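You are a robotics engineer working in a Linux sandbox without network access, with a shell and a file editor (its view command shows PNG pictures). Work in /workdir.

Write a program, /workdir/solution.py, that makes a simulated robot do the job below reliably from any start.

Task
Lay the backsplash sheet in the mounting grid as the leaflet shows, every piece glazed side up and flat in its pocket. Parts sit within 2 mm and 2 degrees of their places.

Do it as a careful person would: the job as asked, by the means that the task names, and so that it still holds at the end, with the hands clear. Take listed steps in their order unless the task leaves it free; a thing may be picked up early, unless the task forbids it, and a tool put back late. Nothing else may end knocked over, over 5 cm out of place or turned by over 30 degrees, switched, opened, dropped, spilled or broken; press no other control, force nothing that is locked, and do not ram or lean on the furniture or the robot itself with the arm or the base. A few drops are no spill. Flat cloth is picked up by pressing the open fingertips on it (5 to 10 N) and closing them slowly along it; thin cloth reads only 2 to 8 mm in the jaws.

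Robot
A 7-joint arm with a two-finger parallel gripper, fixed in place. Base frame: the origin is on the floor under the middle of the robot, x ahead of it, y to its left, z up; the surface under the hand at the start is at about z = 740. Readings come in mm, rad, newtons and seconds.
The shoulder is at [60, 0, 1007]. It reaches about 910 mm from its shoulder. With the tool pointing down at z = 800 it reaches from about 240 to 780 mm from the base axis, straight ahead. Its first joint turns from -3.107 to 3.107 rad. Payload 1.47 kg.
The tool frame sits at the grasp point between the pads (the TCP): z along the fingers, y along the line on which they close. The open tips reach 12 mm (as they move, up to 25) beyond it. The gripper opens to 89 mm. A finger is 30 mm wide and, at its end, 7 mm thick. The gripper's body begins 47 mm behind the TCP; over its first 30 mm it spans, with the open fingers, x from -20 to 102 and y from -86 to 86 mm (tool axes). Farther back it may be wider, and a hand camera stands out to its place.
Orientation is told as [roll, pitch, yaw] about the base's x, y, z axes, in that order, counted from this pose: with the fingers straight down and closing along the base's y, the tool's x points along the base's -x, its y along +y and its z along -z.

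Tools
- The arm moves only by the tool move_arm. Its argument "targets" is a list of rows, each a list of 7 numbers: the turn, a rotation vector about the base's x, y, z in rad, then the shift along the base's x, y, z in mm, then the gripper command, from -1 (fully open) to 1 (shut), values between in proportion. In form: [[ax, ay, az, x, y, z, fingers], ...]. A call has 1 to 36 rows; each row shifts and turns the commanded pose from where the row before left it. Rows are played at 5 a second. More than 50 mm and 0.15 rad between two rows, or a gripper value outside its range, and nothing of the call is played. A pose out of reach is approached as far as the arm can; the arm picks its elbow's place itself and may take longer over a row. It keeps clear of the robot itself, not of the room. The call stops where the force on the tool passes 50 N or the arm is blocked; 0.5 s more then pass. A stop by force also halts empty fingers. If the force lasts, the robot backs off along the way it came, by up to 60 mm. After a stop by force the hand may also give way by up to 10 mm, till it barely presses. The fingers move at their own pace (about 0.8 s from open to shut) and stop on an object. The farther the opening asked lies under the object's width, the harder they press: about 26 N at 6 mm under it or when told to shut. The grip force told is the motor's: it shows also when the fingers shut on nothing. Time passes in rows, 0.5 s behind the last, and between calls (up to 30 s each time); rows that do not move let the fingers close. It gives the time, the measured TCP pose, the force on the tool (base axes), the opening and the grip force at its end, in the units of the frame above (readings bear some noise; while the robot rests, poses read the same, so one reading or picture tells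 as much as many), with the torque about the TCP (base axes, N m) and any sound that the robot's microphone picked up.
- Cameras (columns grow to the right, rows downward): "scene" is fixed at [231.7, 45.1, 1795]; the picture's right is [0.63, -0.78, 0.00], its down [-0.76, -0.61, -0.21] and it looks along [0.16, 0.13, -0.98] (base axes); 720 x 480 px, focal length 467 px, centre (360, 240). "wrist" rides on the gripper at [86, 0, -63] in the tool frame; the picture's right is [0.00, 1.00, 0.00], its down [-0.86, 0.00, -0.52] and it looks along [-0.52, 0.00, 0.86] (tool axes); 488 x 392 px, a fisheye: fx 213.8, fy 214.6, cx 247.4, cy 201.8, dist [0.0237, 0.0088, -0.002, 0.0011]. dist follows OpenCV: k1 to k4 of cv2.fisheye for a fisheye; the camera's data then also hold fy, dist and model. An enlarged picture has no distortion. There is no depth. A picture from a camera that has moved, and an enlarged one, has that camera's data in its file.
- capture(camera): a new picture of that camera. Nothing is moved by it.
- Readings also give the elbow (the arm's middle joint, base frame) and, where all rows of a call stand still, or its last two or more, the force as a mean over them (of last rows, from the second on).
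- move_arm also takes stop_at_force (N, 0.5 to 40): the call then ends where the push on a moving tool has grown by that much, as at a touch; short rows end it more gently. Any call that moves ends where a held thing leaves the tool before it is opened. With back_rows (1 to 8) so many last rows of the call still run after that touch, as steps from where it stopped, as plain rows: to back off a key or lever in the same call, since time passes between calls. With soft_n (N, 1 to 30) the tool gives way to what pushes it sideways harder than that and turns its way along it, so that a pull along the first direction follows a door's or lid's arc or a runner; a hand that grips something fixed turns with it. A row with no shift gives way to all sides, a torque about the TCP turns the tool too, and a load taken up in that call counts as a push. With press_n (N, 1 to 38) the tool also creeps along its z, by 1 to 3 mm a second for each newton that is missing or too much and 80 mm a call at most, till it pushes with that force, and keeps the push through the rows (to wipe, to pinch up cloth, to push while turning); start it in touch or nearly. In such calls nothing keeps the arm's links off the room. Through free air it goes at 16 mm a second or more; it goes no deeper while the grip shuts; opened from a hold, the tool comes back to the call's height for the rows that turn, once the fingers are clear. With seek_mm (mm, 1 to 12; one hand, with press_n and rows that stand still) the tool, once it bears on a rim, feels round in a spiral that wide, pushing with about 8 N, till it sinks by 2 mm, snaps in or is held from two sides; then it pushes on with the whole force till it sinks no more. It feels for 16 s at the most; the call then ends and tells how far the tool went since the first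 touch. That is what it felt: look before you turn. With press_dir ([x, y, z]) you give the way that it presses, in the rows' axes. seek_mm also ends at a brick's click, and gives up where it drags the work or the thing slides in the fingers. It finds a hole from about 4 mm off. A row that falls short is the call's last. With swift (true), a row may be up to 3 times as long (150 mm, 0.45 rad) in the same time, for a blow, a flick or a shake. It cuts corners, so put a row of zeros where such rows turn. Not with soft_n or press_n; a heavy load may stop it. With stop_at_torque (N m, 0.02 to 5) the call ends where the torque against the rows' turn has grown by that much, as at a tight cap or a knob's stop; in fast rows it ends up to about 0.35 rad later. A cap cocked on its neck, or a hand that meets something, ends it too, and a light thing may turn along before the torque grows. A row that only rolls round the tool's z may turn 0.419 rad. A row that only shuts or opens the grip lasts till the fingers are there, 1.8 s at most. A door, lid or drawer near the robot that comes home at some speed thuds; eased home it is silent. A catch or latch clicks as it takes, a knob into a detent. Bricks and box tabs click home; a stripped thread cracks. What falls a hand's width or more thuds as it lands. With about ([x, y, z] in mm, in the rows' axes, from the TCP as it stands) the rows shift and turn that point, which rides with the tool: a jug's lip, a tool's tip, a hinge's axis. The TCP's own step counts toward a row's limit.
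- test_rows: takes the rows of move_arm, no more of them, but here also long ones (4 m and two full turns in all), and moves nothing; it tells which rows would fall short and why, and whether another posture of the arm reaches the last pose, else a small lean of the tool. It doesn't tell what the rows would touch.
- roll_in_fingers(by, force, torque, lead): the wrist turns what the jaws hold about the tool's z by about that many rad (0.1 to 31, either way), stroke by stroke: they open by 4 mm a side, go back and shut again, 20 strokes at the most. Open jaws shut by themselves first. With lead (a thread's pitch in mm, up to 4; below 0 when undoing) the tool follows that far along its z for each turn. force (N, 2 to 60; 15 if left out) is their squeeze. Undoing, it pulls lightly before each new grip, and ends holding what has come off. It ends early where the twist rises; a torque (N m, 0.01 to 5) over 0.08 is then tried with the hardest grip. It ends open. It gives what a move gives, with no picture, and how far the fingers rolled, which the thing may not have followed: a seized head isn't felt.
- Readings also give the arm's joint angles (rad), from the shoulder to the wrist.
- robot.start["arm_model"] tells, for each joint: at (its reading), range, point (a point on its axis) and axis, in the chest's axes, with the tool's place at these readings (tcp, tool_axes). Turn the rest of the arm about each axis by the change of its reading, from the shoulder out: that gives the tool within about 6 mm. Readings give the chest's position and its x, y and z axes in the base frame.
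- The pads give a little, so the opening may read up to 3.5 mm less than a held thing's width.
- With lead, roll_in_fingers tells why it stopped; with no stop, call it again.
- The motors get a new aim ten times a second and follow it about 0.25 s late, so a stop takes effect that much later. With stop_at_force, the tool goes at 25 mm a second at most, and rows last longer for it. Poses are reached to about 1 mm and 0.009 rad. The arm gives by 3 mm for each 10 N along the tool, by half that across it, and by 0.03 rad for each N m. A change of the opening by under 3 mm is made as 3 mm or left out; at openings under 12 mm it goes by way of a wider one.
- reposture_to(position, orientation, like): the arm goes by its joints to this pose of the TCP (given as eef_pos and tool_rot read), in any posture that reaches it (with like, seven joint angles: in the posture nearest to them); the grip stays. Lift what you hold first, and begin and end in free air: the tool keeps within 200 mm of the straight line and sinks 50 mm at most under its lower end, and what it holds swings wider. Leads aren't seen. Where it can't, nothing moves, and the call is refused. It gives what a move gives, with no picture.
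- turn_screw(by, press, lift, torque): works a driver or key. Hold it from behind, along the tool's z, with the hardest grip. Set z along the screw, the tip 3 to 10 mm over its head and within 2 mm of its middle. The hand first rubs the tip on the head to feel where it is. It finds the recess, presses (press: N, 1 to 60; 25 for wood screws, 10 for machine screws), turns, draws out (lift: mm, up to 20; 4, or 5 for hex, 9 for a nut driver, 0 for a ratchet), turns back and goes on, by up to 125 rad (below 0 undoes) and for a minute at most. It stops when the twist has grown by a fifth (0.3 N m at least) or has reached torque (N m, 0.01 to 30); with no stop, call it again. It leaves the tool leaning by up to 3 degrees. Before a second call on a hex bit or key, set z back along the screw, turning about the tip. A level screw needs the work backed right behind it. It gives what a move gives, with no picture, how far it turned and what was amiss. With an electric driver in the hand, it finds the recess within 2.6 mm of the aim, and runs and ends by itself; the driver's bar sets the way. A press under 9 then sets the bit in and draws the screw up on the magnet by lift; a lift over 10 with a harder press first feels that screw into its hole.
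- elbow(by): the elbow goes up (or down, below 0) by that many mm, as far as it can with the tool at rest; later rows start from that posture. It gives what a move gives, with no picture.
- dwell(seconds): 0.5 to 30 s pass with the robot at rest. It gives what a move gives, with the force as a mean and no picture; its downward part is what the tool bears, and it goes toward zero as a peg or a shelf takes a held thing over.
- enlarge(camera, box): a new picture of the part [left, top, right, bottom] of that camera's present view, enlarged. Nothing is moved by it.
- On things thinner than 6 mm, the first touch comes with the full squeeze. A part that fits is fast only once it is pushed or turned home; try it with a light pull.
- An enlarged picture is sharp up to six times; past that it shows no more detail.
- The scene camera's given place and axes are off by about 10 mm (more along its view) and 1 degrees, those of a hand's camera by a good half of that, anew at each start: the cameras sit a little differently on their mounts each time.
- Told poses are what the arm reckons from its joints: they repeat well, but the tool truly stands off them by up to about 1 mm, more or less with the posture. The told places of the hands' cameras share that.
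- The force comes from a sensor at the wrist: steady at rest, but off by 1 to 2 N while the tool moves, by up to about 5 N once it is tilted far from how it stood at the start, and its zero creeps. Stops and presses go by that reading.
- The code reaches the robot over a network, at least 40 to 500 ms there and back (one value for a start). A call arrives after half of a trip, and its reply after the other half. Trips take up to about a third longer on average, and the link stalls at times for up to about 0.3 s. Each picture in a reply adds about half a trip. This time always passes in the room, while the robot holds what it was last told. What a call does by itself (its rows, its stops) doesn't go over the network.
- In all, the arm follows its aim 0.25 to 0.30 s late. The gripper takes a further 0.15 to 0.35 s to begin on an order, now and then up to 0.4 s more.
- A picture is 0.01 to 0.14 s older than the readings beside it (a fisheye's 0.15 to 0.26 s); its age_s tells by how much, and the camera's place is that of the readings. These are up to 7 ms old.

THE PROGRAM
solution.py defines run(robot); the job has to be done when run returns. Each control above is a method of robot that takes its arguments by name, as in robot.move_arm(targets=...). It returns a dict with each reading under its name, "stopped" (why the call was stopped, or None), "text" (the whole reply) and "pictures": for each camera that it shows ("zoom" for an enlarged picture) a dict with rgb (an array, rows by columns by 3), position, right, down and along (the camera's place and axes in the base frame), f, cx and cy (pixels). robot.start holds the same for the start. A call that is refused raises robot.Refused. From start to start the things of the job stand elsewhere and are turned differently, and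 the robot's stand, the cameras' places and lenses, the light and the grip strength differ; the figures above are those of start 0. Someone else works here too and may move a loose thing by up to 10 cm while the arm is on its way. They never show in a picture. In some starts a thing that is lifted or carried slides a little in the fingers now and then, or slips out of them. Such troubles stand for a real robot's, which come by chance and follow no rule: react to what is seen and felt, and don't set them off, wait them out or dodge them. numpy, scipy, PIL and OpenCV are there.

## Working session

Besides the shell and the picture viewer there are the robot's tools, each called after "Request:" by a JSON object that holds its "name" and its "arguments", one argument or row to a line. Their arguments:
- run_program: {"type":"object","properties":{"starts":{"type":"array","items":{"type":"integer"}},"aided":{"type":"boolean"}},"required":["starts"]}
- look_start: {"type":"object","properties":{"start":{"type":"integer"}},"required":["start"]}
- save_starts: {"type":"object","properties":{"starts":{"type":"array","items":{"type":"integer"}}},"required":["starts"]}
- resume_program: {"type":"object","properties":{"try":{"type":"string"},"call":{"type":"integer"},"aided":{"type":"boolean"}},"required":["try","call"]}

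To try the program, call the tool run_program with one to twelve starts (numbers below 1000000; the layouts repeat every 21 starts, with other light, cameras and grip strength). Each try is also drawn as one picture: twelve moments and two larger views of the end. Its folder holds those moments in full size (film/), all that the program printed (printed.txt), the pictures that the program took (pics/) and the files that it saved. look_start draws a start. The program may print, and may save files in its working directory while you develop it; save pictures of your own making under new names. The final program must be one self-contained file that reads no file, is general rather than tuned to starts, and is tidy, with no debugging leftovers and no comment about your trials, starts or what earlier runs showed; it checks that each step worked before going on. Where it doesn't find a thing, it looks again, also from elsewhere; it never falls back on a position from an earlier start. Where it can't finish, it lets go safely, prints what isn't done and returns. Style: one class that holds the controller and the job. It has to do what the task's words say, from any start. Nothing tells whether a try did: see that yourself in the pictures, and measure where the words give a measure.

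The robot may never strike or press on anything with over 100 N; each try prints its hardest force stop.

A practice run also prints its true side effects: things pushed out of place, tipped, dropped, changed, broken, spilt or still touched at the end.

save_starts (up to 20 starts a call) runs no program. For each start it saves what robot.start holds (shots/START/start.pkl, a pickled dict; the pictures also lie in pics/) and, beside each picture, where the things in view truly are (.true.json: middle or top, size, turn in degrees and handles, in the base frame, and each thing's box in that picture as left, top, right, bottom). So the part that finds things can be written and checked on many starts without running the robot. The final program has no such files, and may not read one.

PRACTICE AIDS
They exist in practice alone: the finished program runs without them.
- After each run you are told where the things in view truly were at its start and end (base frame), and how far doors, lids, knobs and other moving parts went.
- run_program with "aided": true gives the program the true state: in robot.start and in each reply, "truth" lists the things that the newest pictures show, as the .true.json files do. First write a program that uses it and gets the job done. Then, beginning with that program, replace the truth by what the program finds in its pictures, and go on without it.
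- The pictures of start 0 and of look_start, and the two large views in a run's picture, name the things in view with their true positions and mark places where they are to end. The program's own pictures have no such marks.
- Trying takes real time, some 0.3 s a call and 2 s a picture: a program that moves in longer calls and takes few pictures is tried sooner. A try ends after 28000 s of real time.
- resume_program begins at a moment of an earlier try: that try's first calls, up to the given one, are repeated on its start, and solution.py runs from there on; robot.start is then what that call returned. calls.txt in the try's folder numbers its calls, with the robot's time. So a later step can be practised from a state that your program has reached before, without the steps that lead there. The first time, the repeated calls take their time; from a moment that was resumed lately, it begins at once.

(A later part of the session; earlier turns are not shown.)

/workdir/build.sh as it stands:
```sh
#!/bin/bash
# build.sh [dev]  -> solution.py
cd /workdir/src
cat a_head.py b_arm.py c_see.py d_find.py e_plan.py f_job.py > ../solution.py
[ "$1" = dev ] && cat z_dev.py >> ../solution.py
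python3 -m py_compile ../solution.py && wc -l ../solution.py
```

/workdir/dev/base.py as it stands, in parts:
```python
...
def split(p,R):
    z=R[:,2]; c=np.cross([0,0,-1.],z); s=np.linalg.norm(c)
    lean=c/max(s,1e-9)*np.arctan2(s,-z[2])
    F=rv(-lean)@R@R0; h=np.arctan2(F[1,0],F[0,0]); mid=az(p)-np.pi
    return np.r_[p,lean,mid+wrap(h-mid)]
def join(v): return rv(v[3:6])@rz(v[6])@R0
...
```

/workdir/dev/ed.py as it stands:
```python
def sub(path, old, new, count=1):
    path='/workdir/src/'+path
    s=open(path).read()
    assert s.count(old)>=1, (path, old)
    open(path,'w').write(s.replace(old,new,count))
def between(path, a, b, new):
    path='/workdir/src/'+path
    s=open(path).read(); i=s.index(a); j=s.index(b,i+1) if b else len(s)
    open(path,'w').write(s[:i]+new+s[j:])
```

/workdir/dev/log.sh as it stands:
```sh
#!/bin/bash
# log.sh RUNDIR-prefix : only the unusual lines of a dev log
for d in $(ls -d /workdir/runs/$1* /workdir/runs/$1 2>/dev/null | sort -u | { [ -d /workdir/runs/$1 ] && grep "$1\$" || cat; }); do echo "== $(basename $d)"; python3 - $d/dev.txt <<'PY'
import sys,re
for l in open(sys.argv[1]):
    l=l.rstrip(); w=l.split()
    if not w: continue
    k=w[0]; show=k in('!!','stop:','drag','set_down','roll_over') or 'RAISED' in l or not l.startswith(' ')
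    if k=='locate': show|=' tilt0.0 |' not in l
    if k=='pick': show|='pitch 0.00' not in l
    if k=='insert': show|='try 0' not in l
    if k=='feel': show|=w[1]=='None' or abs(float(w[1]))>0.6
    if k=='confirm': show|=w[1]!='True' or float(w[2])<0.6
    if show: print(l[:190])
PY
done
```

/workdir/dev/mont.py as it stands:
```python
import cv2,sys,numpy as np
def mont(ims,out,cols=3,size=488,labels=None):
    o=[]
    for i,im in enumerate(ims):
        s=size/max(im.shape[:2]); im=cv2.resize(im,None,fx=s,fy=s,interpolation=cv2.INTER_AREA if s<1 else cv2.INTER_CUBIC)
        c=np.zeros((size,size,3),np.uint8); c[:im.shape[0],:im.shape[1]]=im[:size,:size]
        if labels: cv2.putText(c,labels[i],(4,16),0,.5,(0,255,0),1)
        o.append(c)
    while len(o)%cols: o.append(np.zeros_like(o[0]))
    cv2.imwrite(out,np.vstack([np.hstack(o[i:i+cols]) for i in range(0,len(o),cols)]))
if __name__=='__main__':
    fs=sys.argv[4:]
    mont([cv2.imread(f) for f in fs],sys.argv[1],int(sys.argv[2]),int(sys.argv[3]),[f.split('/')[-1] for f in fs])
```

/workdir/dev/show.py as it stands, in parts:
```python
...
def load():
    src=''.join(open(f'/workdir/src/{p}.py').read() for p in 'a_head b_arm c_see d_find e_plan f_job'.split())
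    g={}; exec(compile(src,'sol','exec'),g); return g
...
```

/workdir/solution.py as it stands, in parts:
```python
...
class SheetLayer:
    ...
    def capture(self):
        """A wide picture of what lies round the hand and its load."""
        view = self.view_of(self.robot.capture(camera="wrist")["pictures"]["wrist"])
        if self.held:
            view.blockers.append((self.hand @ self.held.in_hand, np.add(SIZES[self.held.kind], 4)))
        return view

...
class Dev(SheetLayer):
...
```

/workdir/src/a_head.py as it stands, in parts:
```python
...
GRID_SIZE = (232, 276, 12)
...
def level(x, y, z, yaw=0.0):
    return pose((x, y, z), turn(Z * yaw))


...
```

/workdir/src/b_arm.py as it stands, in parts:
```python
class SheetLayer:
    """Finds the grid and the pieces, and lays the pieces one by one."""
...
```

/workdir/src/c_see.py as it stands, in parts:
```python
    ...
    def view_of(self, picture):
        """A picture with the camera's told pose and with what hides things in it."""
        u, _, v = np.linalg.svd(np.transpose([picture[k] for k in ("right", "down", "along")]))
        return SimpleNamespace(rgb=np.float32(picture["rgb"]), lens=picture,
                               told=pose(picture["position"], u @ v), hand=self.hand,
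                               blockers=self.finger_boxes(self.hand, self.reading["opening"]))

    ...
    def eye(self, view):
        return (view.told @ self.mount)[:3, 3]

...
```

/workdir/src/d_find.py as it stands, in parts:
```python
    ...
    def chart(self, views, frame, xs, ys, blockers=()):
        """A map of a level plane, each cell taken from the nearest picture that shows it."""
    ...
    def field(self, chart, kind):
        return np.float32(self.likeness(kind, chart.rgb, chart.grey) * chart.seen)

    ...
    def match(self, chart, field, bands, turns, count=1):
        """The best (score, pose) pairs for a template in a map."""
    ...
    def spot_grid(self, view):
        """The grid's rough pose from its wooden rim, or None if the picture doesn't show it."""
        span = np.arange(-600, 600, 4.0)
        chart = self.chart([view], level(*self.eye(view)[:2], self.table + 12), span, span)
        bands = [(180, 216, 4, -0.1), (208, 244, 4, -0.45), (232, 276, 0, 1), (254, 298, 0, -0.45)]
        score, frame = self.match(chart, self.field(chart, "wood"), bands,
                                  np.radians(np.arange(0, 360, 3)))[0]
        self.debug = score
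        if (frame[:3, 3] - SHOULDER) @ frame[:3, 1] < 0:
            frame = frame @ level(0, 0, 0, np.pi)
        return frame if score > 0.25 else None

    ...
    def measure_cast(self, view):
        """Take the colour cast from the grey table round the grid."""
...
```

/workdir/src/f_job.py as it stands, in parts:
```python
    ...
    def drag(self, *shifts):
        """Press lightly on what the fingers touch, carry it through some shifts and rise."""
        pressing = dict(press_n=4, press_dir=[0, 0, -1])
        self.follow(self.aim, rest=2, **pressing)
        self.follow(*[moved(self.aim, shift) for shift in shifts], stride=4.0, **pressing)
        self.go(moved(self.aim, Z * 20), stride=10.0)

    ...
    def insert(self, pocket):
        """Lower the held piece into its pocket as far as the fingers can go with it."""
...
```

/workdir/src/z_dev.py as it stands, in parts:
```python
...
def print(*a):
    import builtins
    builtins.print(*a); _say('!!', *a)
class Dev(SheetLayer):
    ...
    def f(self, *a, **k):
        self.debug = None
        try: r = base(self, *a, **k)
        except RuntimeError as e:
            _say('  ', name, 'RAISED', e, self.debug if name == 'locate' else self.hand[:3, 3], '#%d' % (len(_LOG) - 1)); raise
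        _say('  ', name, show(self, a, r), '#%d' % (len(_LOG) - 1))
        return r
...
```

```bash
cd /workdir; cat > dev/t_spot.py <<'EOF'
import sys,re,os; sys.path.insert(0,'/workdir/dev')
from show import *
for d in sorted(glob.glob('/workdir/runs/01[3-6]_*')):
    if d[-10:] in ('015_start1','015_start2') or d[-11:] in('015_start16','015_start19'): continue
    D_=pickle.load(open(d+'/log.pkl','rb')); L=D_['log']
    ids=[int(l.split('#')[-1]) for l in open(d+'/dev.txt') if 'spot_grid' in l][:4]
    wide=[i for i,e in enumerate(L) if 'dist' in e['pic']]
    j=SheetLayer.__new__(SheetLayer); j.mount=np.eye(4); j.table=740; j.cast=np.array([0.1,0.13])
    for i in ids+[len(L)-1]:
        j.reading=L[i]['r']; v=j.view_of(L[i]['pic'])
        if i<5: j.measure_cast(v)
        span=np.arange(-600,600,4.0)
        c=j.chart([v],level(*j.eye(v)[:2],752),span,span); out=[]
        wood=j.field(c,'wood')
        for k,bands in ((7,[(196, 232, 4, -0.5), (212, 248, 4, 0), (232, 276, 0, 1), (246,290,0,0),(266, 310, 0, -0.5)]),(9,[(196, 232, 4, -0.5), (212, 248, 4, 0), (232, 276, 0, 1)])):
            thin=cv2.dilate(cv2.morphologyEx(wood,cv2.MORPH_TOPHAT,np.ones((k,k))),np.ones((3,3)))
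            m=j.match(c,thin,bands,np.radians(np.arange(0,360,3)),2)
            out.append(' '.join('%.2f(%d,%d)'%(s,*f[:2,3]) for s,f in m))
        print(os.path.basename(d),i,' | '.join(out), D_['grid'][:2,3].round() if D_['grid'] is not None else '')
EOF
python3 dev/t_spot.py
```

```text
013_start0 1 0.80(515,145) 0.36(479,413) | 0.81(515,145) 0.48(491,385) [513. 152.]
013_start0 2 0.82(512,144) 0.42(480,-95) | 0.82(512,144) 0.64(484,-95) [513. 152.]
013_start0 91 0.18(259,90) 0.17(515,134) | 0.18(259,90) 0.17(515,134) [513. 152.]
013_start18 1 0.74(389,311) 0.41(561,143) | 0.75(389,311) 0.65(561,143) [341. 295.]
013_start18 2 0.98(384,313) 0.44(556,141) | 0.99(384,313) 0.62(556,141) [341. 295.]
013_start18 10 0.83(342,301) 0.46(586,125) | 0.88(342,301) 0.50(534,161) [341. 295.]
013_start18 11 0.93(337,297) 0.42(581,125) | 0.98(337,297) 0.53(533,161) [341. 295.]
013_start18 115 0.21(302,324) 0.19(230,56) | 0.21(306,324) 0.20(230,56) [341. 295.]
014_start1 1 0.84(423,401) 0.37(583,221) | 0.85(419,401) 0.59(583,221) [423. 408.]
014_start1 2 0.99(421,401) 0.46(577,217) | 0.99(421,401) 0.69(577,217) [423. 408.]
014_start1 106 0.56(425,398) 0.43(585,222) | 0.56(425,402) 0.49(581,218) [423. 408.]
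014_start3 1 0.79(494,12) 0.44(490,-275) | 0.83(498,16) 0.52(490,-275) [493.  18.]
014_start3 110 0.21(243,-39) 0.21(499,0) | 0.22(243,-43) 0.21(499,0) [493.  18.]
014_start7 1 0.90(346,441) 0.41(542,205) | 0.97(346,441) 0.55(514,281) [348. 437.]
014_start7 2 0.94(347,436) 0.39(543,204) | 0.96(347,436) 0.61(511,252) [348. 437.]
014_start7 100 0.21(217,209) 0.20(349,445) | 0.22(217,209) 0.21(313,477) [348. 437.]
014_start9 1 0.76(354,441) 0.51(502,249) | 0.79(354,445) 0.68(502,245) [347. 435.]
014_start9 2 0.98(346,439) 0.43(486,223) | 1.00(346,439) 0.59(490,247) [347. 435.]
014_start9 155 0.20(213,209) 0.20(333,457) | 0.21(213,209) 0.21(305,477) [347. 435.]
015_start12 1 0.93(403,430) 0.40(595,258) | 0.97(399,430) 0.73(579,262) [405. 435.]
015_start12 94 0.91(395,433) 0.37(563,257) | 0.98(395,433) 0.40(223,601) [405. 435.]
015_start4 1 0.84(445,416) 0.46(629,192) | 0.93(445,416) 0.58(605,216) [449. 418.]
015_start4 2 0.81(444,414) 0.49(632,190) | 0.90(444,414) 0.59(636,190) [449. 418.]
015_start4 3 0.73(443,420) 0.43(587,216) | 0.88(447,428) 0.71(603,224) [449. 418.]
015_start4 4 0.77(450,410) 0.49(642,186) | 0.85(450,410) 0.63(646,174) [449. 418.]
015_start4 24 0.73(445,418) 0.41(601,226) | 0.84(449,426) 0.71(601,222) [449. 418.]
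016_start1 1 0.84(423,401) 0.37(583,221) | 0.85(419,401) 0.59(583,221) [423. 408.]
016_start1 2 0.98(423,400) 0.46(575,220) | 0.98(423,400) 0.69(579,220) [423. 408.]
016_start1 113 0.97(425,403) 0.37(257,575) | 0.98(421,403) 0.43(253,571) [423. 408.]
016_start16 1 0.94(481,452) 0.50(629,264) | 0.94(481,452) 0.69(629,264) [487. 450.]
016_start16 2 0.98(487,452) 0.56(639,268) | 0.98(487,452) 0.76(639,264) [487. 450.]
016_start16 120 0.96(486,449) 0.35(290,593) | 0.96(486,449) 0.38(286,589) [487. 450.]
016_start19 1 0.54(366,341) 0.48(534,169) | 0.68(530,165) 0.63(358,373) [349. 340.]
016_start19 2 0.84(355,349) 0.46(515,161) | 0.87(355,349) 0.65(523,173) [349. 340.]
016_start19 3 0.97(350,349) 0.43(506,165) | 0.98(350,349) 0.63(514,173) [349. 340.]
016_start19 107 0.96(350,345) 0.35(506,165) | 0.97(350,345) 0.37(506,165) [349. 340.]
016_start2 1 0.67(411,426) 0.50(571,246) | 0.80(403,430) 0.68(575,250) [418. 437.]
016_start2 2 0.94(411,430) 0.48(567,250) | 0.96(411,434) 0.66(571,254) [418. 437.]
016_start2 102 0.92(413,433) 0.35(229,585) | 0.95(409,433) 0.41(225,581) [418. 437.]
```

```bash
cd /workdir; python3 - <<'EOF'
import sys; sys.path.insert(0,'/workdir/dev')
from ed import *
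between('d_find.py','        bands = [(180, 216, 4, -0.1)','        self.debug = score\n        if (frame','''        strips = cv2.morphologyEx(self.field(chart, "wood"), cv2.MORPH_TOPHAT, np.ones((7, 7)))
        bands = [(196, 232, 4, -0.5), (212, 248, 4, 0), (*GRID_SIZE[:2], 0, 1), (246, 290, 0, 0),
                 (266, 310, 0, -0.5)]
        score, frame = self.match(chart, cv2.dilate(strips, np.ones((3, 3))), bands,
                                  np.radians(np.arange(0, 360, 3)))[0]
''')
sub('d_find.py','return frame if score > 0.25 else None','return frame if score > 0.45 else None')
sub('d_find.py','from its wooden rim, or None','from its narrow wooden rim, or None')
EOF
dev/log.sh 015_start1 | sed 's/| free.*\(#[0-9]*\)/\1/' | cut -c1-150 | head -24; dev/log.sh 015_start16 | sed 's/| free.*\(#[0-9]*\)/\1/' | cut -c1-150 | head -40;  dev/log.sh 015_start2 | sed 's/| free.*\(#[0-9]*\)/\1/' | cut -c1-150 | head -50
```

```text
== 015_start1
   locate liner [641.63 158.28 759.61] yaw42.1 tilt1.4 #22
   locate teal [509.01 231.08 757.1 ] yaw42.0 tilt0.7 #29
   insert RAISED the teal piece has slipped out None #35
!! Looking again: the teal piece has slipped out
   locate teal [293.27 468.74 755.7 ] yaw13.8 tilt11.9 #39
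   locate teal [293.21 468.76 755.84] yaw13.8 tilt11.9 #41
   locate teal [293.19 468.75 755.69] yaw13.8 tilt11.7 #42
   feel 3.10 #51
   feel -1.80 #52
   drag [ 2.12 -1.19 -0.  ] #52
   insert RAISED the cream piece has slipped out None #61
!! Looking again: the cream piece has slipped out
!! Looking again: the cream piece can't be taken as it lies
   locate cream [344.53 678.35 757.33] yaw61.1 tilt13.0 #69
   locate cream [344.59 678.43 757.48] yaw61.1 tilt12.8 #71
   feel -9.25 #71
   drag [-36.37 -21.    -0.  ] #71
!! Looking again: the cream piece can't be taken as it lies
!! Looking again: the cream piece can't be taken as it lies
!! Looking again: the cream piece can't be taken as it lies
!! Looking again: the cream piece can't be taken as it lies
!! Looking again: the cream piece can't be taken as it lies
!! Looking again: the cream piece can't be taken as it lies
== 015_start16
   locate RAISED the liner piece isn't where it was seen [711.83 195.91 759.94] yaw45.1 tilt0.6 0.49 751.90 0.49 #23
!! Looking again: the liner piece isn't where it was seen
   insert RAISED the liner piece has slipped out None #30
!! Looking again: the liner piece has slipped out
   locate liner [712.01 198.38 747.66] yaw45.7 tilt0.9 #34
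   locate RAISED the liner piece isn't where it was seen [710.08 196.45 759.84] yaw45.4 tilt0.4 0.61 751.90 0.59 #37
!! Looking again: the liner piece isn't where it was seen
   locate teal [275.09 514.21 756.85] yaw41.9 tilt0.7 #50
   insert RAISED the teal piece has slipped out None #50
!! Looking again: the teal piece has slipped out
   insert RAISED the teal piece has slipped out None #61
!! Looking again: the teal piece has slipped out
   locate teal [340.43 481.69 754.5 ] yaw43.4 tilt22.3 #65
   locate teal [340.28 481.79 754.38] yaw43.5 tilt22.6 #67
   feel -1.89 #67
   drag [-18.47  50.74   0.  ] #67
   locate RAISED the teal piece isn't where it was seen [321.07 533.31 756.88] yaw42.0 tilt0.2 0.25 751.90 0.25 #68
!! Looking again: the teal piece isn't where it was seen
   locate teal [340.41 481.77 754.14] yaw43.5 tilt22.0 #72
   locate teal [340.26 481.97 754.02] yaw43.4 tilt22.7 #74
   feel -1.45 #74
   drag [-18.47  50.74   0.  ] #74
   locate RAISED the teal piece isn't where it was seen [321.37 533.15 756.91] yaw42.0 tilt0.2 0.25 751.90 0.25 #75
!! Looking again: the teal piece isn't where it was seen
   locate teal [340.62 481.77 754.35] yaw43.5 tilt22.1 #79
   locate teal [340.39 481.96 754.05] yaw43.5 tilt22.6 #81
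   feel -1.59 #81
   drag [-30.85  36.77   0.  ] #81
   locate RAISED the teal piece isn't where it was seen [307.39 520.98 756.78] yaw42.0 tilt0.2 0.25 751.90 0.25 #82
!! Looking again: the teal piece isn't where it was seen
   locate teal [340.57 481.67 754.18] yaw43.5 tilt22.0 #86
   locate teal [340.38 481.63 754.32] yaw43.6 tilt22.2 #88
   feel -1.47 #88
   drag [-18.47  50.74   0.  ] #88
   locate RAISED the teal piece isn't where it was seen [320.93 533.4  756.86] yaw42.0 tilt0.2 0.25 751.90 0.25 #89
!! Looking again: the teal piece isn't where it was seen
   locate teal [340.56 481.92 754.3 ] yaw43.5 tilt22.4 #93
   locate teal [340.33 481.97 754.24] yaw43.6 tilt22.4 #95
   feel -1.61 #95
== 015_start2
   locate liner [642.02 196.78 761.45] yaw45.5 tilt2.3 #23
   insert RAISED the liner piece has slipped out None #23
!! Looking again: the liner piece has slipped out
   locate liner [523.79 397.01 756.67] yaw106.8 tilt7.7 #27
   locate liner [526.27 395.2  762.45] yaw107.3 tilt2.6 #29
   locate RAISED the liner piece isn't where it was seen [526.51 394.87 762.69] yaw107.2 tilt2.7 0.63 751.84 0.59 756.80 0.51 751.80 0.59 #30
!! Looking again: the liner piece isn't where it was seen
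   locate liner [472.76 293.52 746.  ] yaw44.8 tilt24.3 #34
   locate RAISED the liner piece isn't where it was seen [472.99 293.77 748.5 ] yaw44.8 tilt25.2 0.08 #36
!! Looking again: the liner piece isn't where it was seen
   locate liner [524.62 396.26 758.2 ] yaw107.1 tilt4.9 #40
   locate RAISED the liner piece isn't where it was seen [524.   394.59 762.43] yaw106.3 tilt11.9 0.56 #42
!! Looking again: the liner piece isn't where it was seen
   locate RAISED the liner piece isn't where it was seen [526.89 396.92 764.78] yaw106.6 tilt2.0 0.65 751.84 0.54 756.80 0.46 751.80 0.50 #46
!! Looking again: the liner piece isn't where it was seen
   locate liner [523.35 399.03 750.11] yaw106.8 tilt10.4 #50
   locate RAISED the liner piece isn't where it was seen [525.05 395.45 762.14] yaw106.3 tilt0.7 0.18 751.84 0.30 756.80 0.45 751.80 0.28 #52
!! Looking again: the liner piece isn't where it was seen
   locate liner [523.58 397.6  755.42] yaw107.3 tilt18.0 #56
   locate liner [523.19 394.02 763.39] yaw106.2 tilt17.0 #58
   locate liner [522.91 393.71 763.77] yaw105.9 tilt23.5 #59
   feel 4.10 #62
   feel -3.33 #63
   drag [-0.59 -1.34 -0.  ] #63
   feel 4.60 #63
   feel None #64
   feel 4.10 #64
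   confirm False None #65
!! Looking again: the liner piece didn't go into its pocket
   feel 4.10 #71
   feel -4.13 #72
   stop: stopped in row 8: the force on the tool passed its limit at 50 N (the  [493.2 499.1 795.8] [ 0.4 -0.1  1.5]
   drag [-0.01 -0.57 -0.  ] #72
   feel 4.40 #72
   feel -3.76 #73
   drag [ 0.36 -0.75 -0.  ] #73
   feel 4.40 #73
   confirm False None #74
!! Looking again: the liner piece didn't go into its pocket
   locate RAISED the liner piece isn't where it was seen [407.84 200.88 747.92] yaw135.3 tilt0.1 0.25 739.80 0.25 #78
!! Looking again: the liner piece isn't where it was seen
   locate RAISED the liner piece isn't where it was seen [470.51 519.18 764.9 ] yaw135.3 tilt0.1 0.22 756.80 0.22 751.84 0.22 #82
!! Looking again: the liner piece isn't where it was seen
   fill RAISED a liner piece couldn't be laid {'liner': [(np.float64(0.24408445354894484), array([[ -0.71,  -0.71,   0.  , 486.84],
!! Stopped: a liner piece couldn't be laid
!! Not laid: liner, teal, teal, teal, cream, cream, cream, red, red, amber, amber
```

```bash
cd /workdir; grep -c "!! Looking again: the .* slipped" runs/01[3-6]*/dev.txt; dev/log.sh 016 | sed 's/| free.*\(#[0-9]*\)/\1/' | cut -c1-150; for r in 015_start1 015_start16 015_start2 016_start1 016_start16 016_start2 016_start19; do echo $r; grep -i "left the tool\|slid\|slip" runs/$r/calls.txt | cut -c1-200 | head -5; done; ls runs/016_start2
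```

```text
runs/013_start0/dev.txt:0
runs/013_start18/dev.txt:0
runs/014_start1/dev.txt:0
runs/014_start3/dev.txt:0
runs/014_start7/dev.txt:0
runs/014_start9/dev.txt:0
runs/015_start1/dev.txt:2
runs/015_start12/dev.txt:0
runs/015_start16/dev.txt:3
runs/015_start19/dev.txt:1
runs/015_start2/dev.txt:1
runs/015_start4/dev.txt:0
runs/016_start1/dev.txt:2
runs/016_start16/dev.txt:0
runs/016_start19/dev.txt:2
runs/016_start2/dev.txt:0
== 016_start1
   insert RAISED the teal piece has slipped out [470.3 380.1 791.1] #29
!! Looking again: the teal piece has slipped out
   insert [-0.19 -0.26 -5.15  0.03  0.04 -0.18] False 4.36 try 2 #57
   insert RAISED the cream piece has slipped out [495.8 283.7 800.7] #60
!! Looking again: the cream piece has slipped out
   locate cream [344.83 678.22 757.51] yaw61.0 tilt12.9 #76
   locate cream [344.84 678.26 757.63] yaw61.0 tilt12.8 #78
   feel -9.41 #78
   drag [-36.37 -21.    -0.  ] #78
   locate amber [283.91 748.74 754.69] yaw71.0 tilt17.1 #103
   locate amber [283.8  748.6  755.35] yaw71.2 tilt17.2 #105
   feel -1.28 #105
   drag [-24.63 -67.66   0.  ] #105
!! The sheet is laid.
== 016_start16
   locate teal [275.   514.02 756.56] yaw42.0 tilt0.4 #35
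   locate teal [105.   605.76 754.8 ] yaw135.7 tilt22.8 #40
   locate teal [105.13 605.88 754.79] yaw135.6 tilt22.5 #42
   locate teal [104.99 605.79 754.63] yaw135.6 tilt22.6 #43
   feel 4.00 #82
   drag [ 2.44  1.69 -0.  ] #83
   feel 4.20 #83
   drag [ 2.76  2.25 -0.  ] #84
   feel 4.00 #84
   confirm False None #85
!! Looking again: the amber piece didn't go into its pocket
   drag [-28.73 -78.93  -0.  ] #97
   feel 4.10 #102
   feel -0.81 #103
   drag [ 2.38  1.35 -0.  ] #103
   feel 4.30 #103
   drag [-1.11 -2.84 -0.  ] #104
   feel 3.90 #104
   confirm False None #105
!! Looking again: the amber piece didn't go into its pocket
   locate amber [432.09 358.47 761.31] yaw47.2 tilt14.5 #109
   locate amber [431.91 358.34 762.08] yaw46.8 tilt12.7 #111
   insert [ 0.87  0.04 -5.33  0.15 -0.38 -0.3 ] False 4.67 try 1 #118
!! The sheet is laid.
== 016_start19
   locate trim [599.52  67.86 757.31] yaw42.5 tilt0.8 #16
   insert RAISED the teal piece has slipped out [397.8 296.5 790.9] #30
!! Looking again: the teal piece has slipped out
   feel 3.20 #52
   feel -1.45 #53
   drag [ 1.66 -1.14 -0.  ] #53
   locate cream [  2.26 503.54 754.33] yaw124.3 tilt16.9 #67
   locate cream [  1.92 503.59 753.92] yaw124.4 tilt17.2 #69
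   locate cream [  1.88 503.56 753.86] yaw124.3 tilt17.1 #70
   locate amber [153.03 726.27 758.85] yaw11.3 tilt27.2 #93
   locate amber [153.15 726.42 756.97] yaw11.5 tilt26.5 #95
   feel -5.27 #95
   drag [ -6.25 -35.45   0.  ] #95
   insert RAISED the amber piece has slipped out [232.8 567.5 797.5] #97
!! Looking again: the amber piece has slipped out
!! The sheet is laid.
== 016_start2
   locate RAISED the trim piece isn't where it was seen [674.98 164.04 757.12] yaw45.3 tilt2.2 0.51 751.70 0.57 #15
!! Looking again: the trim piece isn't where it was seen
   locate teal [ 61.49 640.98 753.98] yaw17.9 tilt12.0 #47
   locate teal [ 61.44 641.25 753.96] yaw17.8 tilt11.9 #49
   locate teal [ 61.48 641.15 754.31] yaw17.8 tilt12.7 #50
   locate red [620.21 405.89 755.09] yaw71.8 tilt20.7 #79
   locate red [620.21 405.65 754.97] yaw71.8 tilt19.4 #81
   feel -3.18 #81
   drag [-15.   -25.98   0.  ] #81
   drag [-36.   -62.35   0.  ] #94
!! The sheet is laid.
015_start1
015_start16
015_start2
016_start1
016_start16
016_start2
016_start19
calls.txt
dev.txt
film
film.png
log.pkl
pics
printed.txt
solution.py
```

```bash
cd /workdir; python3 dev/show.py 016_start16 3 500 83 84 85 103 104 105; python3 - <<'EOF'
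import json,glob,numpy as np
for s in range(20):
    T={}
    for f in glob.glob(f'/workdir/shots/{s}/pics/*.true.json'):
        d=json.load(open(f)); d=d if isinstance(d,list) else d.get('things',d)
        for t in d:
            if 'board' in t['name'] or 'grid' in t['name']: T[(t['name'],tuple(np.round(t.get('middle',t.get('top')))))]=t
    g=[t for k,t in T.items() if 'grid' in k[0]]
    if not g: continue
    g=g[0]; a=np.radians(g['turn'] if 'turn' in g else g['turn_deg']); R=np.array([[np.cos(a),np.sin(a)],[-np.sin(a),np.cos(a)]])
    print(s,round(np.degrees(a)),[(np.round(R@(np.array(t['middle'])-g['middle'])[:2]).tolist(),t.get('turn',t.get('turn_deg'))) for k,t in T.items() if 'board' in k[0]])
EOF
```

```text
AttributeError: 'NoneType' object has no attribute 'rint'

The above exception was the direct cause of the following exception:

Traceback (most recent call last):
  File "<stdin>", line 7, in <module>
TypeError: loop of ufunc does not support argument 0 of type NoneType which has no callable rint method
```

View /workdir/tmp/m.png

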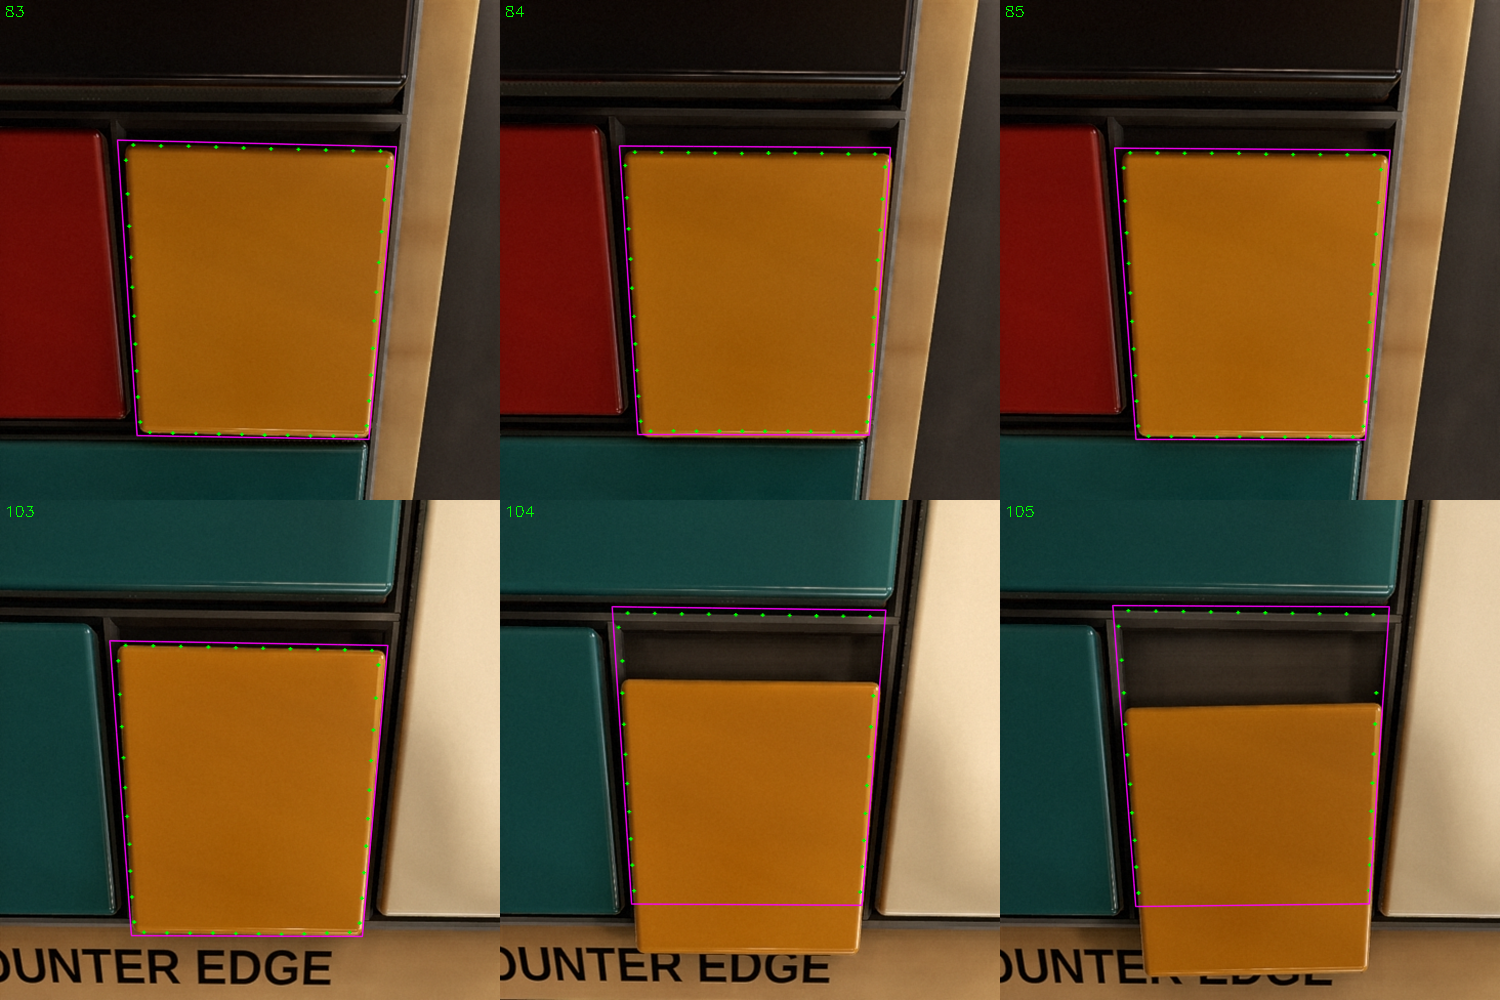

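```bash
cd /workdir; python3 - <<'EOF'
import json,glob,numpy as np
f=glob.glob('/workdir/shots/3/pics/*.true.json')[0]; d=json.load(open(f)); print(str(d)[:900])
EOF
grep -n "press_n" runs/016_start16/calls.txt | cut -c1-160; sed -n 1,5p runs/016_start16/calls.txt | cut -c1-200; wc -l runs/016_start16/calls.txt
```

```text
{'time_s': 0.0, 'things': [{'name': 'tile mounting grid', 'centre': [491.0, 18.0, 748.0], 'size': [232.0, 276.0, 17.0], 'yaw': -85.0, 'tilt': 0, 'foot_top_z': [740.0, 757.0], 'box': [148, 65, 302, 216]}, {'name': 'herringbone tile', 'centre': [439.0, 209.0, 757.0], 'size': [100.0, 48.0, 10.0], 'yaw': -1.0, 'tilt': 0, 'foot_top_z': [752.0, 762.0], 'box': [319, 93, 363, 154]}, {'name': 'herringbone tile', 'centre': [412.0, 288.0, 757.0], 'size': [100.0, 48.0, 10.0], 'yaw': 158.0, 'tilt': 0, 'foot_top_z': [752.0, 762.0], 'box': [350, 79, 408, 148]}, {'name': 'herringbone tile', 'centre': [390.0, 419.0, 756.0], 'size': [100.0, 48.0, 10.0], 'yaw': -71.0, 'tilt': 11, 'foot_top_z': [740.0, 772.0], 'box': [406, 89, 450, 138]}, {'name': 'herringbone tile', 'centre': [571.0, 207.0, 757.0], 'size': [100.0, 48.0, 10.0], 'yaw': -1.0, 'tilt': 0, 'foot_top_z': [752.0, 762.0], 'box': [312, 166, 345, 213
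1 3.0 s reposture_to
2 3.2 s capture
3 6.3 s reposture_to
4 6.5 s capture
5 9.7 s move_arm
467 runs/016_start16/calls.txt
```

```bash
cd /workdir; python3 - <<'EOF'
import json,glob,numpy as np
for s in range(20):
    T={}
    for f in glob.glob(f'/workdir/shots/{s}/pics/*.true.json'):
        for t in json.load(open(f))['things']:
            T[(t['name'],tuple(t['centre']))]=t
    g=[t for k,t in T.items() if 'mounting grid' in k[0]]
    if not g: continue
    g=g[0]; a=np.radians(g['yaw']); R=np.array([[np.cos(a),np.sin(a)],[-np.sin(a),np.cos(a)]])
    print(s,g['yaw'],int(np.hypot(g['centre'][0]-60,g['centre'][1])),[(k[0][:6],np.round(R@(np.array(t['centre'])-g['centre'])[:2]).astype(int).tolist(),(t['yaw']-g['yaw']+45)%90-45) for k,t in T.items() if 'tile board' in k[0] or 'leaf' in k[0]])
EOF
sed -n 305,345p runs/016_start16/calls.txt | tr '\n' ';'; python3 - <<'EOF'
import pickle
L=pickle.load(open('/workdir/runs/016_start16/log.pkl','rb'))['log']
print([(i,L[i]['r']['time_s']) for i in (82,83,84,102,103)])
EOF
```

```text
0 -87.0 476 [('tile b', [-274, -10], -7.0)]
1 -42.0 547 []
2 -45.0 564 []
3 -85.0 431 [('backsp', [-4, 281], -6.0), ('tile b', [-268, 38], -6.0)]
4 -42.0 560 []
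5 -49.0 454 [('tile b', [-278, -24], 4.0)]
6 -47.0 464 [('tile b', [-273, -12], -2.0)]
7 -45.0 522 []
8 -45.0 513 [('tile b', [-270, -13], 0.0)]
9 -45.0 521 []
10 -87.0 520 [('tile b', [-293, -4], -3.0)]
11 -44.0 496 [('tile b', [-295, 0], -3.0), ('backsp', [79, 325], 9.0)]
12 -43.0 553 [('tile b', [-261, 8], -2.0), ('backsp', [-75, 324], 9.0)]
13 -40.0 479 [('tile b', [-297, -2], -4.0), ('backsp', [6, 304], -8.0)]
14 -41.0 534 []
15 -92.0 448 []
16 -45.0 620 [('tile b', [-272, -33], -3.0)]
17 -45.0 514 [('tile b', [-289, -26], -1.0)]
18 -39.0 447 []
19 -46.0 446 []
305 492.9 s move_arm;306 495.9 s move_arm;307 497.4 s move_arm;308 501.6 s move_arm;309 503.0 s move_arm;310 504.2 s move_arm;311 505.5 s move_arm;312 507.0 s move_arm;313 508.2 s move_arm;314 510.2 s move_arm;315 510.5 s enlarge;316 512.6 s move_arm;317 514.0 s move_arm;318 516.5 s move_arm;319 517.9 s move_arm;320 522.1 s move_arm;321 523.5 s move_arm;322 524.7 s move_arm;323 526.0 s move_arm;324 528.0 s move_arm;325 529.0 s move_arm;326 531.0 s move_arm;327 531.3 s enlarge;328 533.5 s move_arm;329 536.3 s move_arm;330 536.5 s enlarge;331 539.3 s move_arm;332 539.5 s enlarge;333 542.3 s move_arm;334 542.5 s enlarge;335 547.2 s move_arm;336 547.5 s enlarge;337 549.3 s move_arm;338 549.5 s enlarge;339 551.5 s move_arm;340 551.7 s enlarge;341 554.3 s move_arm;342 554.6 s enlarge;343 557.1 s move_arm;344 558.9 s move_arm;345 561.3 s move_arm;[(82, 469.2), (83, 488.3), (84, 510.2), (102, 631.2), (103, 647.2)]
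```

```bash
cd /workdir; cat > dev/exp.py <<'EOF'
"""exp.py RUN 'filled indices expr' SNIPPET : solution.py = dev build + saved state of RUN + snippet (uses j)"""
import sys,pickle,os,subprocess,numpy as np
d=pickle.load(open(f'/workdir/runs/{sys.argv[1]}/log.pkl','rb'))
f=[f for e in d['log'] for f in e['fits']][-1]
subprocess.run(['/workdir/build.sh','dev'])
st=dict(mount=f['mount'].tolist(),cast=f['cast'].tolist(),grid=d['grid'].tolist(),table=float(d['table']),
        leaflet=[(a.tolist(),list(map(float,b))) for a,b in d['leaflet']],boards=[(a.tolist(),list(map(float,b))) for a,b in d['boards']])
body=''.join('        '+l for l in open(sys.argv[3]))
open('/workdir/solution.py','a').write(f'''
def run(robot):
    S={st!r}
    if "wrist" not in robot.start.get("pictures", {{}}) or "dist" not in robot.start["pictures"]["wrist"]:
        robot.start["pictures"] = robot.capture(camera="wrist")["pictures"]
    j = Dev(robot)
    j.mount, j.cast, j.grid, j.table = np.array(S['mount']), np.array(S['cast']), np.array(S['grid']), S['table']
    j.leaflet = [(np.array(a), np.array(b)) for a, b in S['leaflet']]; j.boards = [(np.array(a), tuple(b)) for a, b in S['boards']]
    for i in {sys.argv[2]}: j.pockets[i].filled = True
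    try:
{body}
    except Exception: print(_tb.format_exc())
    _pk.dump(dict(log=_LOG, grid=j.grid, table=j.table, leaflet=j.leaflet, boards=j.boards), open('log.pkl', 'wb'))
    open('dev.txt', 'w').write('\\n'.join(_OUT) + '\\n')
''')
EOF
python3 - <<'EOF'
import sys; sys.path.insert(0,'/workdir/dev')
from ed import *
sub('f_job.py','pressing = dict(press_n=4, press_dir=[0, 0, -1])','pressing = dict(press_n=9, press_dir=[0, 0, -1], stop_at_force=20)')
sub('f_job.py','Press lightly on what','Press on what')
EOF
grep -n "488.3\|469.2" runs/016_start16/calls.txt; echo 'j.sign_off(j.pockets[10])' > tmp/s.py; python3 dev/exp.py 016_start16 'range(10)' tmp/s.py
```

```text
289:289 469.2 s move_arm
302:302 488.3 s move_arm
1527 ../solution.py
```

```bash
cd /workdir; sed -n 286,302p runs/016_start16/calls.txt | tr '\n' ';'
```

```text
286 462.5 s move_arm;287 467.3 s move_arm;288 467.6 s capture;289 469.2 s move_arm;290 469.4 s enlarge;291 469.9 s capture;292 472.7 s move_arm;293 474.6 s move_arm;294 476.2 s move_arm;295 477.2 s move_arm;296 479.0 s move_arm;297 480.4 s move_arm;298 482.1 s move_arm;299 483.4 s move_arm;300 485.0 s move_arm;301 486.1 s move_arm;302 488.3 s move_arm;
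```

Request:
{"name": "resume_program", "arguments": {
  "try": "016_start16",
  "call": 302
}}

```text
start 16: the program ran to its end; ended at 519 s after 19 calls; force stops 0; side effects: none; picture: runs/017_start16/film.png
truly, at the start (base frame, mm): tile mounting grid middle [488.0, 449.0, 748.0], turned -45.0 degrees; herringbone tile middle [276.0, 514.0, 757.0], turned 42.0 degrees; herringbone tile middle [245.0, 597.0, 757.0], turned -131.0 degrees; herringbone tile middle [106.0, 606.0, 755.0], turned -45.0 degrees; herringbone tile middle [414.0, 621.0, 757.0], turned 26.0 degrees; herringbone tile middle [556.0, 276.0, 757.0], turned 49.0 degrees; herringbone tile middle [633.0, 205.0, 757.0], turned 45.0 degrees; accent tile middle [175.0, 661.0, 757.0], turned 64.0 degrees; accent tile middle [660.0, 345.0, 757.0], turned 45.0 degrees; accent tile middle [716.0, 288.0, 757.0], turned 45.0 degrees; accent tile middle [269.0, 765.0, 757.0], turned 121.0 degrees; pencil liner middle [713.0, 195.0, 760.0], turned 45.0 degrees; brass edge trim middle [745.0, 163.0, 758.0], turned 45.0 degrees; tile board middle [272.0, 618.0, 746.0], turned -48.0 degrees
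truly, at the end (base frame, mm): tile mounting grid middle [488.0, 449.0, 748.0], turned -45.0 degrees; herringbone tile middle [459.0, 421.0, 757.0], turned 135.0 degrees; herringbone tile middle [423.0, 495.0, 757.0], turned -135.0 degrees; herringbone tile middle [386.0, 421.0, 757.0], turned -45.0 degrees; herringbone tile middle [496.0, 348.0, 757.0], turned 45.0 degrees; herringbone tile middle [533.0, 420.0, 757.0], turned -45.0 degrees; herringbone tile middle [496.0, 495.0, 757.0], turned 45.0 degrees; accent tile middle [588.0, 439.0, 757.0], turned 45.0 degrees; accent tile middle [478.0, 550.0, 757.0], turned 44.0 degrees; accent tile middle [552.0, 476.0, 757.0], turned 45.0 degrees; accent tile middle [269.0, 765.0, 757.0], turned 121.0 degrees; pencil liner middle [559.0, 520.0, 760.0], turned 135.0 degrees; brass edge trim middle [571.0, 533.0, 758.0], turned 135.0 degrees; trim board middle [672.0, 236.0, 746.0], turned -45.0 degrees; backsplash leaflet middle [616.0, 728.0, 873.0], turned -45.0 degrees; tile board middle [272.0, 618.0, 746.0], turned -48.0 degrees
```

```bash
cd /workdir; cat runs/017_start16/dev.txt; cat runs/017_start16/calls.txt | tail -22 | tr '\n' ';'
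```

```text
   feel 4.10 #0
   feel -1.02 #1
   drag [ 2.81  1.65 -0.  ] #1
   feel 0.30 #1
   confirm True 1.00 #2
300 485.0 s move_arm;301 486.1 s move_arm;302 488.3 s move_arm;303 488.6 s capture;304 491.5 s move_arm;305 492.8 s move_arm;306 494.9 s move_arm;307 496.0 s move_arm;308 498.0 s move_arm;309 498.2 s enlarge;310 500.4 s move_arm;311 501.7 s move_arm;312 504.6 s move_arm;313 506.0 s move_arm;314 510.2 s move_arm;315 511.6 s move_arm;316 512.8 s move_arm;317 514.2 s move_arm;318 515.8 s move_arm;319 516.8 s move_arm;320 518.8 s move_arm;321 519.0 s enlarge;
```

```bash
cd /workdir; grep -n "647.2\|647.0\|646.9" runs/016_start16/calls.txt; echo 'j.sign_off(j.pockets[11])' > tmp/s.py; python3 dev/exp.py 016_start16 'range(11)' tmp/s.py
```

```text
394:394 647.2 s move_arm
1527 ../solution.py
```

Request:
{"name": "resume_program", "arguments": {
  "try": "016_start16",
  "call": 394
}}

```text
start 16: the program ran to its end; ended at 697 s after 29 calls; force stops 0; side effects: none; picture: runs/018_start16/film.png
truly, at the start (base frame, mm): tile mounting grid middle [488.0, 449.0, 748.0], turned -45.0 degrees; herringbone tile middle [276.0, 514.0, 757.0], turned 42.0 degrees; herringbone tile middle [245.0, 597.0, 757.0], turned -131.0 degrees; herringbone tile middle [106.0, 606.0, 755.0], turned -45.0 degrees; herringbone tile middle [414.0, 621.0, 757.0], turned 26.0 degrees; herringbone tile middle [556.0, 276.0, 757.0], turned 49.0 degrees; herringbone tile middle [633.0, 205.0, 757.0], turned 45.0 degrees; accent tile middle [175.0, 661.0, 757.0], turned 64.0 degrees; accent tile middle [660.0, 345.0, 757.0], turned 45.0 degrees; accent tile middle [716.0, 288.0, 757.0], turned 45.0 degrees; accent tile middle [269.0, 765.0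, 757.0], turned 121.0 degrees; pencil liner middle [713.0, 195.0, 760.0], turned 45.0 degrees; brass edge trim middle [745.0, 163.0, 758.0], turned 45.0 degrees; tile board middle [272.0, 618.0, 746.0], turned -48.0 degrees
truly, at the end (base frame, mm): tile mounting grid middle [598.0, 354.0, 748.0], turned -48.0 degrees; herringbone tile middle [569.0, 327.0, 757.0], turned 132.0 degrees; herringbone tile middle [535.0, 402.0, 759.0], turned -136.0 degrees; herringbone tile middle [496.0, 330.0, 757.0], turned -48.0 degrees; herringbone tile middle [602.0, 252.0, 757.0], turned 42.0 degrees; herringbone tile middle [642.0, 323.0, 757.0], turned -48.0 degrees; herringbone tile middle [609.0, 398.0, 757.0], turned 42.0 degrees; accent tile middle [698.0, 339.0, 757.0], turned 42.0 degrees; accent tile middle [594.0, 455.0, 757.0], turned 42.0 degrees; accent tile middle [663.0, 377.0, 757.0], turned 42.0 degrees; accent tile middle [436.0, 375.0, 754.0], turned 133.0 degrees; pencil liner middle [673.0, 421.0, 760.0], turned 132.0 degrees; brass edge trim middle [685.0, 433.0, 758.0], turned 132.0 degrees; tile board middle [272.0, 618.0, 746.0], turned -48.0 degrees; trim board middle [749.0, 169.0, 746.0], turned -48.0 degrees
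Traceback (most recent call last):
  File "solution.py", line 1538, in run
    j.sign_off(j.pockets[11])
    ~~~~~~~~~~^^^^^^^^^^^^^^^
  File "solution.py", line 1385, in sign_off
    raise RuntimeError(f"the {pocket.kind} piece didn't go into its pocket")
RuntimeError: the amber piece didn't go into its pocket
```

```bash
cd /workdir; cat runs/018_start16/dev.txt
```

```text
   feel 6.40 #0
   feel -3.42 #1
   drag [ 1.59  1.05 -0.  ] #1
   feel 7.00 #1
   feel -2.49 #2
   drag [-0.77 -3.34 -0.  ] #2
   feel 8.50 #2
   confirm False None #3
!! Traceback (most recent call last):
  File "solution.py", line 1538, in run
    j.sign_off(j.pockets[11])
    ~~~~~~~~~~^^^^^^^^^^^^^^^
  File "solution.py", line 1385, in sign_off
    raise RuntimeError(f"the {pocket.kind} piece didn't go into its pocket")
RuntimeError: the amber piece didn't go into its pocket
```

View /workdir/runs/018_start16/film.png

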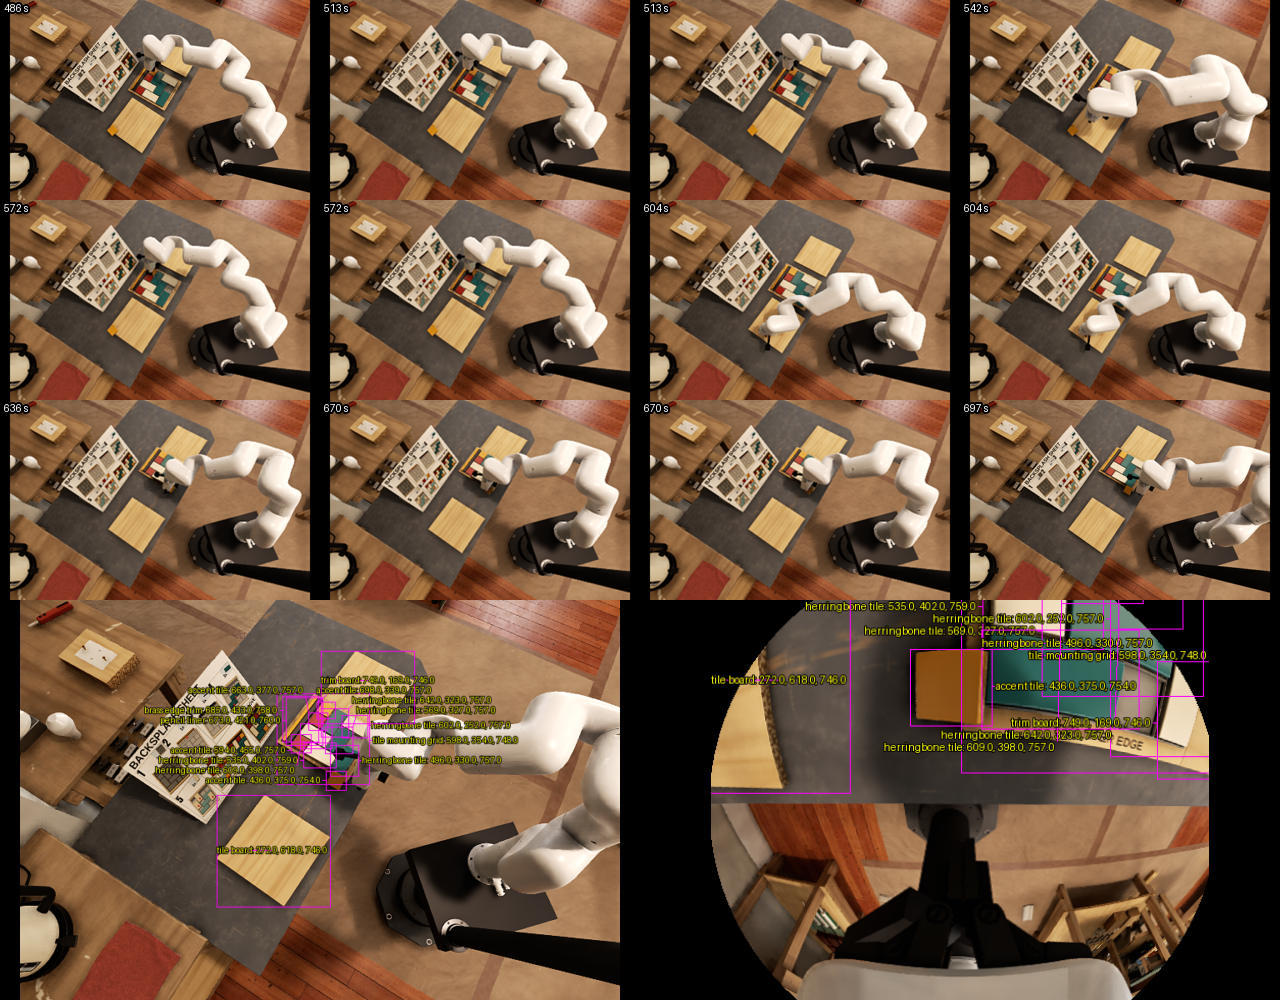

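```bash
cd /workdir; tail -32 runs/018_start16/calls.txt | tr '\n' ';'; python3 - <<'EOF'
import pickle,sys,cv2,numpy as np
sys.path.insert(0,'/workdir/dev')
from mont import mont
L=pickle.load(open('/workdir/runs/018_start16/log.pkl','rb'))['log']
for e in L: print(e['r']['time_s'],e['r']['eef_pos'],e['r']['tool_rot'])
mont([e['pic']['rgb'][...,::-1].copy() for e in L],'/workdir/tmp/m.png',4,400,list('0123'))
EOF
```

```text
392 645.5 s move_arm;393 646.7 s move_arm;394 649.5 s move_arm;395 649.8 s capture;396 651.7 s move_arm;397 653.0 s move_arm;398 654.5 s move_arm;399 655.5 s move_arm;400 657.5 s move_arm;401 657.8 s enlarge;402 659.9 s move_arm;403 661.2 s move_arm;404 664.6 s move_arm;405 666.0 s move_arm;406 670.2 s move_arm;407 671.6 s move_arm;408 672.8 s move_arm;409 674.3 s move_arm;410 675.3 s move_arm;411 677.3 s move_arm;412 677.5 s enlarge;413 679.7 s move_arm;414 681.0 s move_arm;415 684.3 s move_arm;416 685.7 s move_arm;417 689.9 s move_arm;418 691.3 s move_arm;419 692.5 s move_arm;420 693.9 s move_arm;421 694.9 s move_arm;422 696.9 s move_arm;423 697.1 s enlarge;649.5 [380.3, 306.6, 844.8] [0.01, 0.016, -2.354]
657.5 [380.0, 304.8, 840.6] [-0.002, 0.005, -2.354]
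677.3 [380.6, 304.6, 840.9] [0.002, 0.002, -2.356]
696.9 [379.9, 305.4, 841.5] [-0.003, 0.002, -2.354]
```

View /workdir/tmp/m.png

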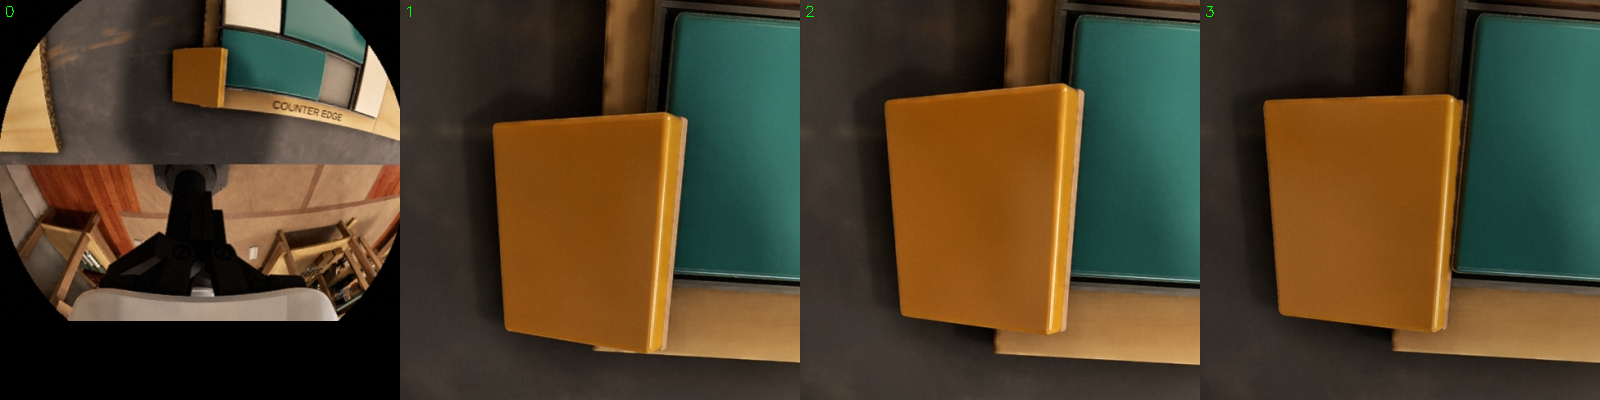

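```bash
cd /workdir; python3 dev/show.py 015_start2 3 600 20r 21r 27r 28r 29r 30r
```

```text
(no output)
```

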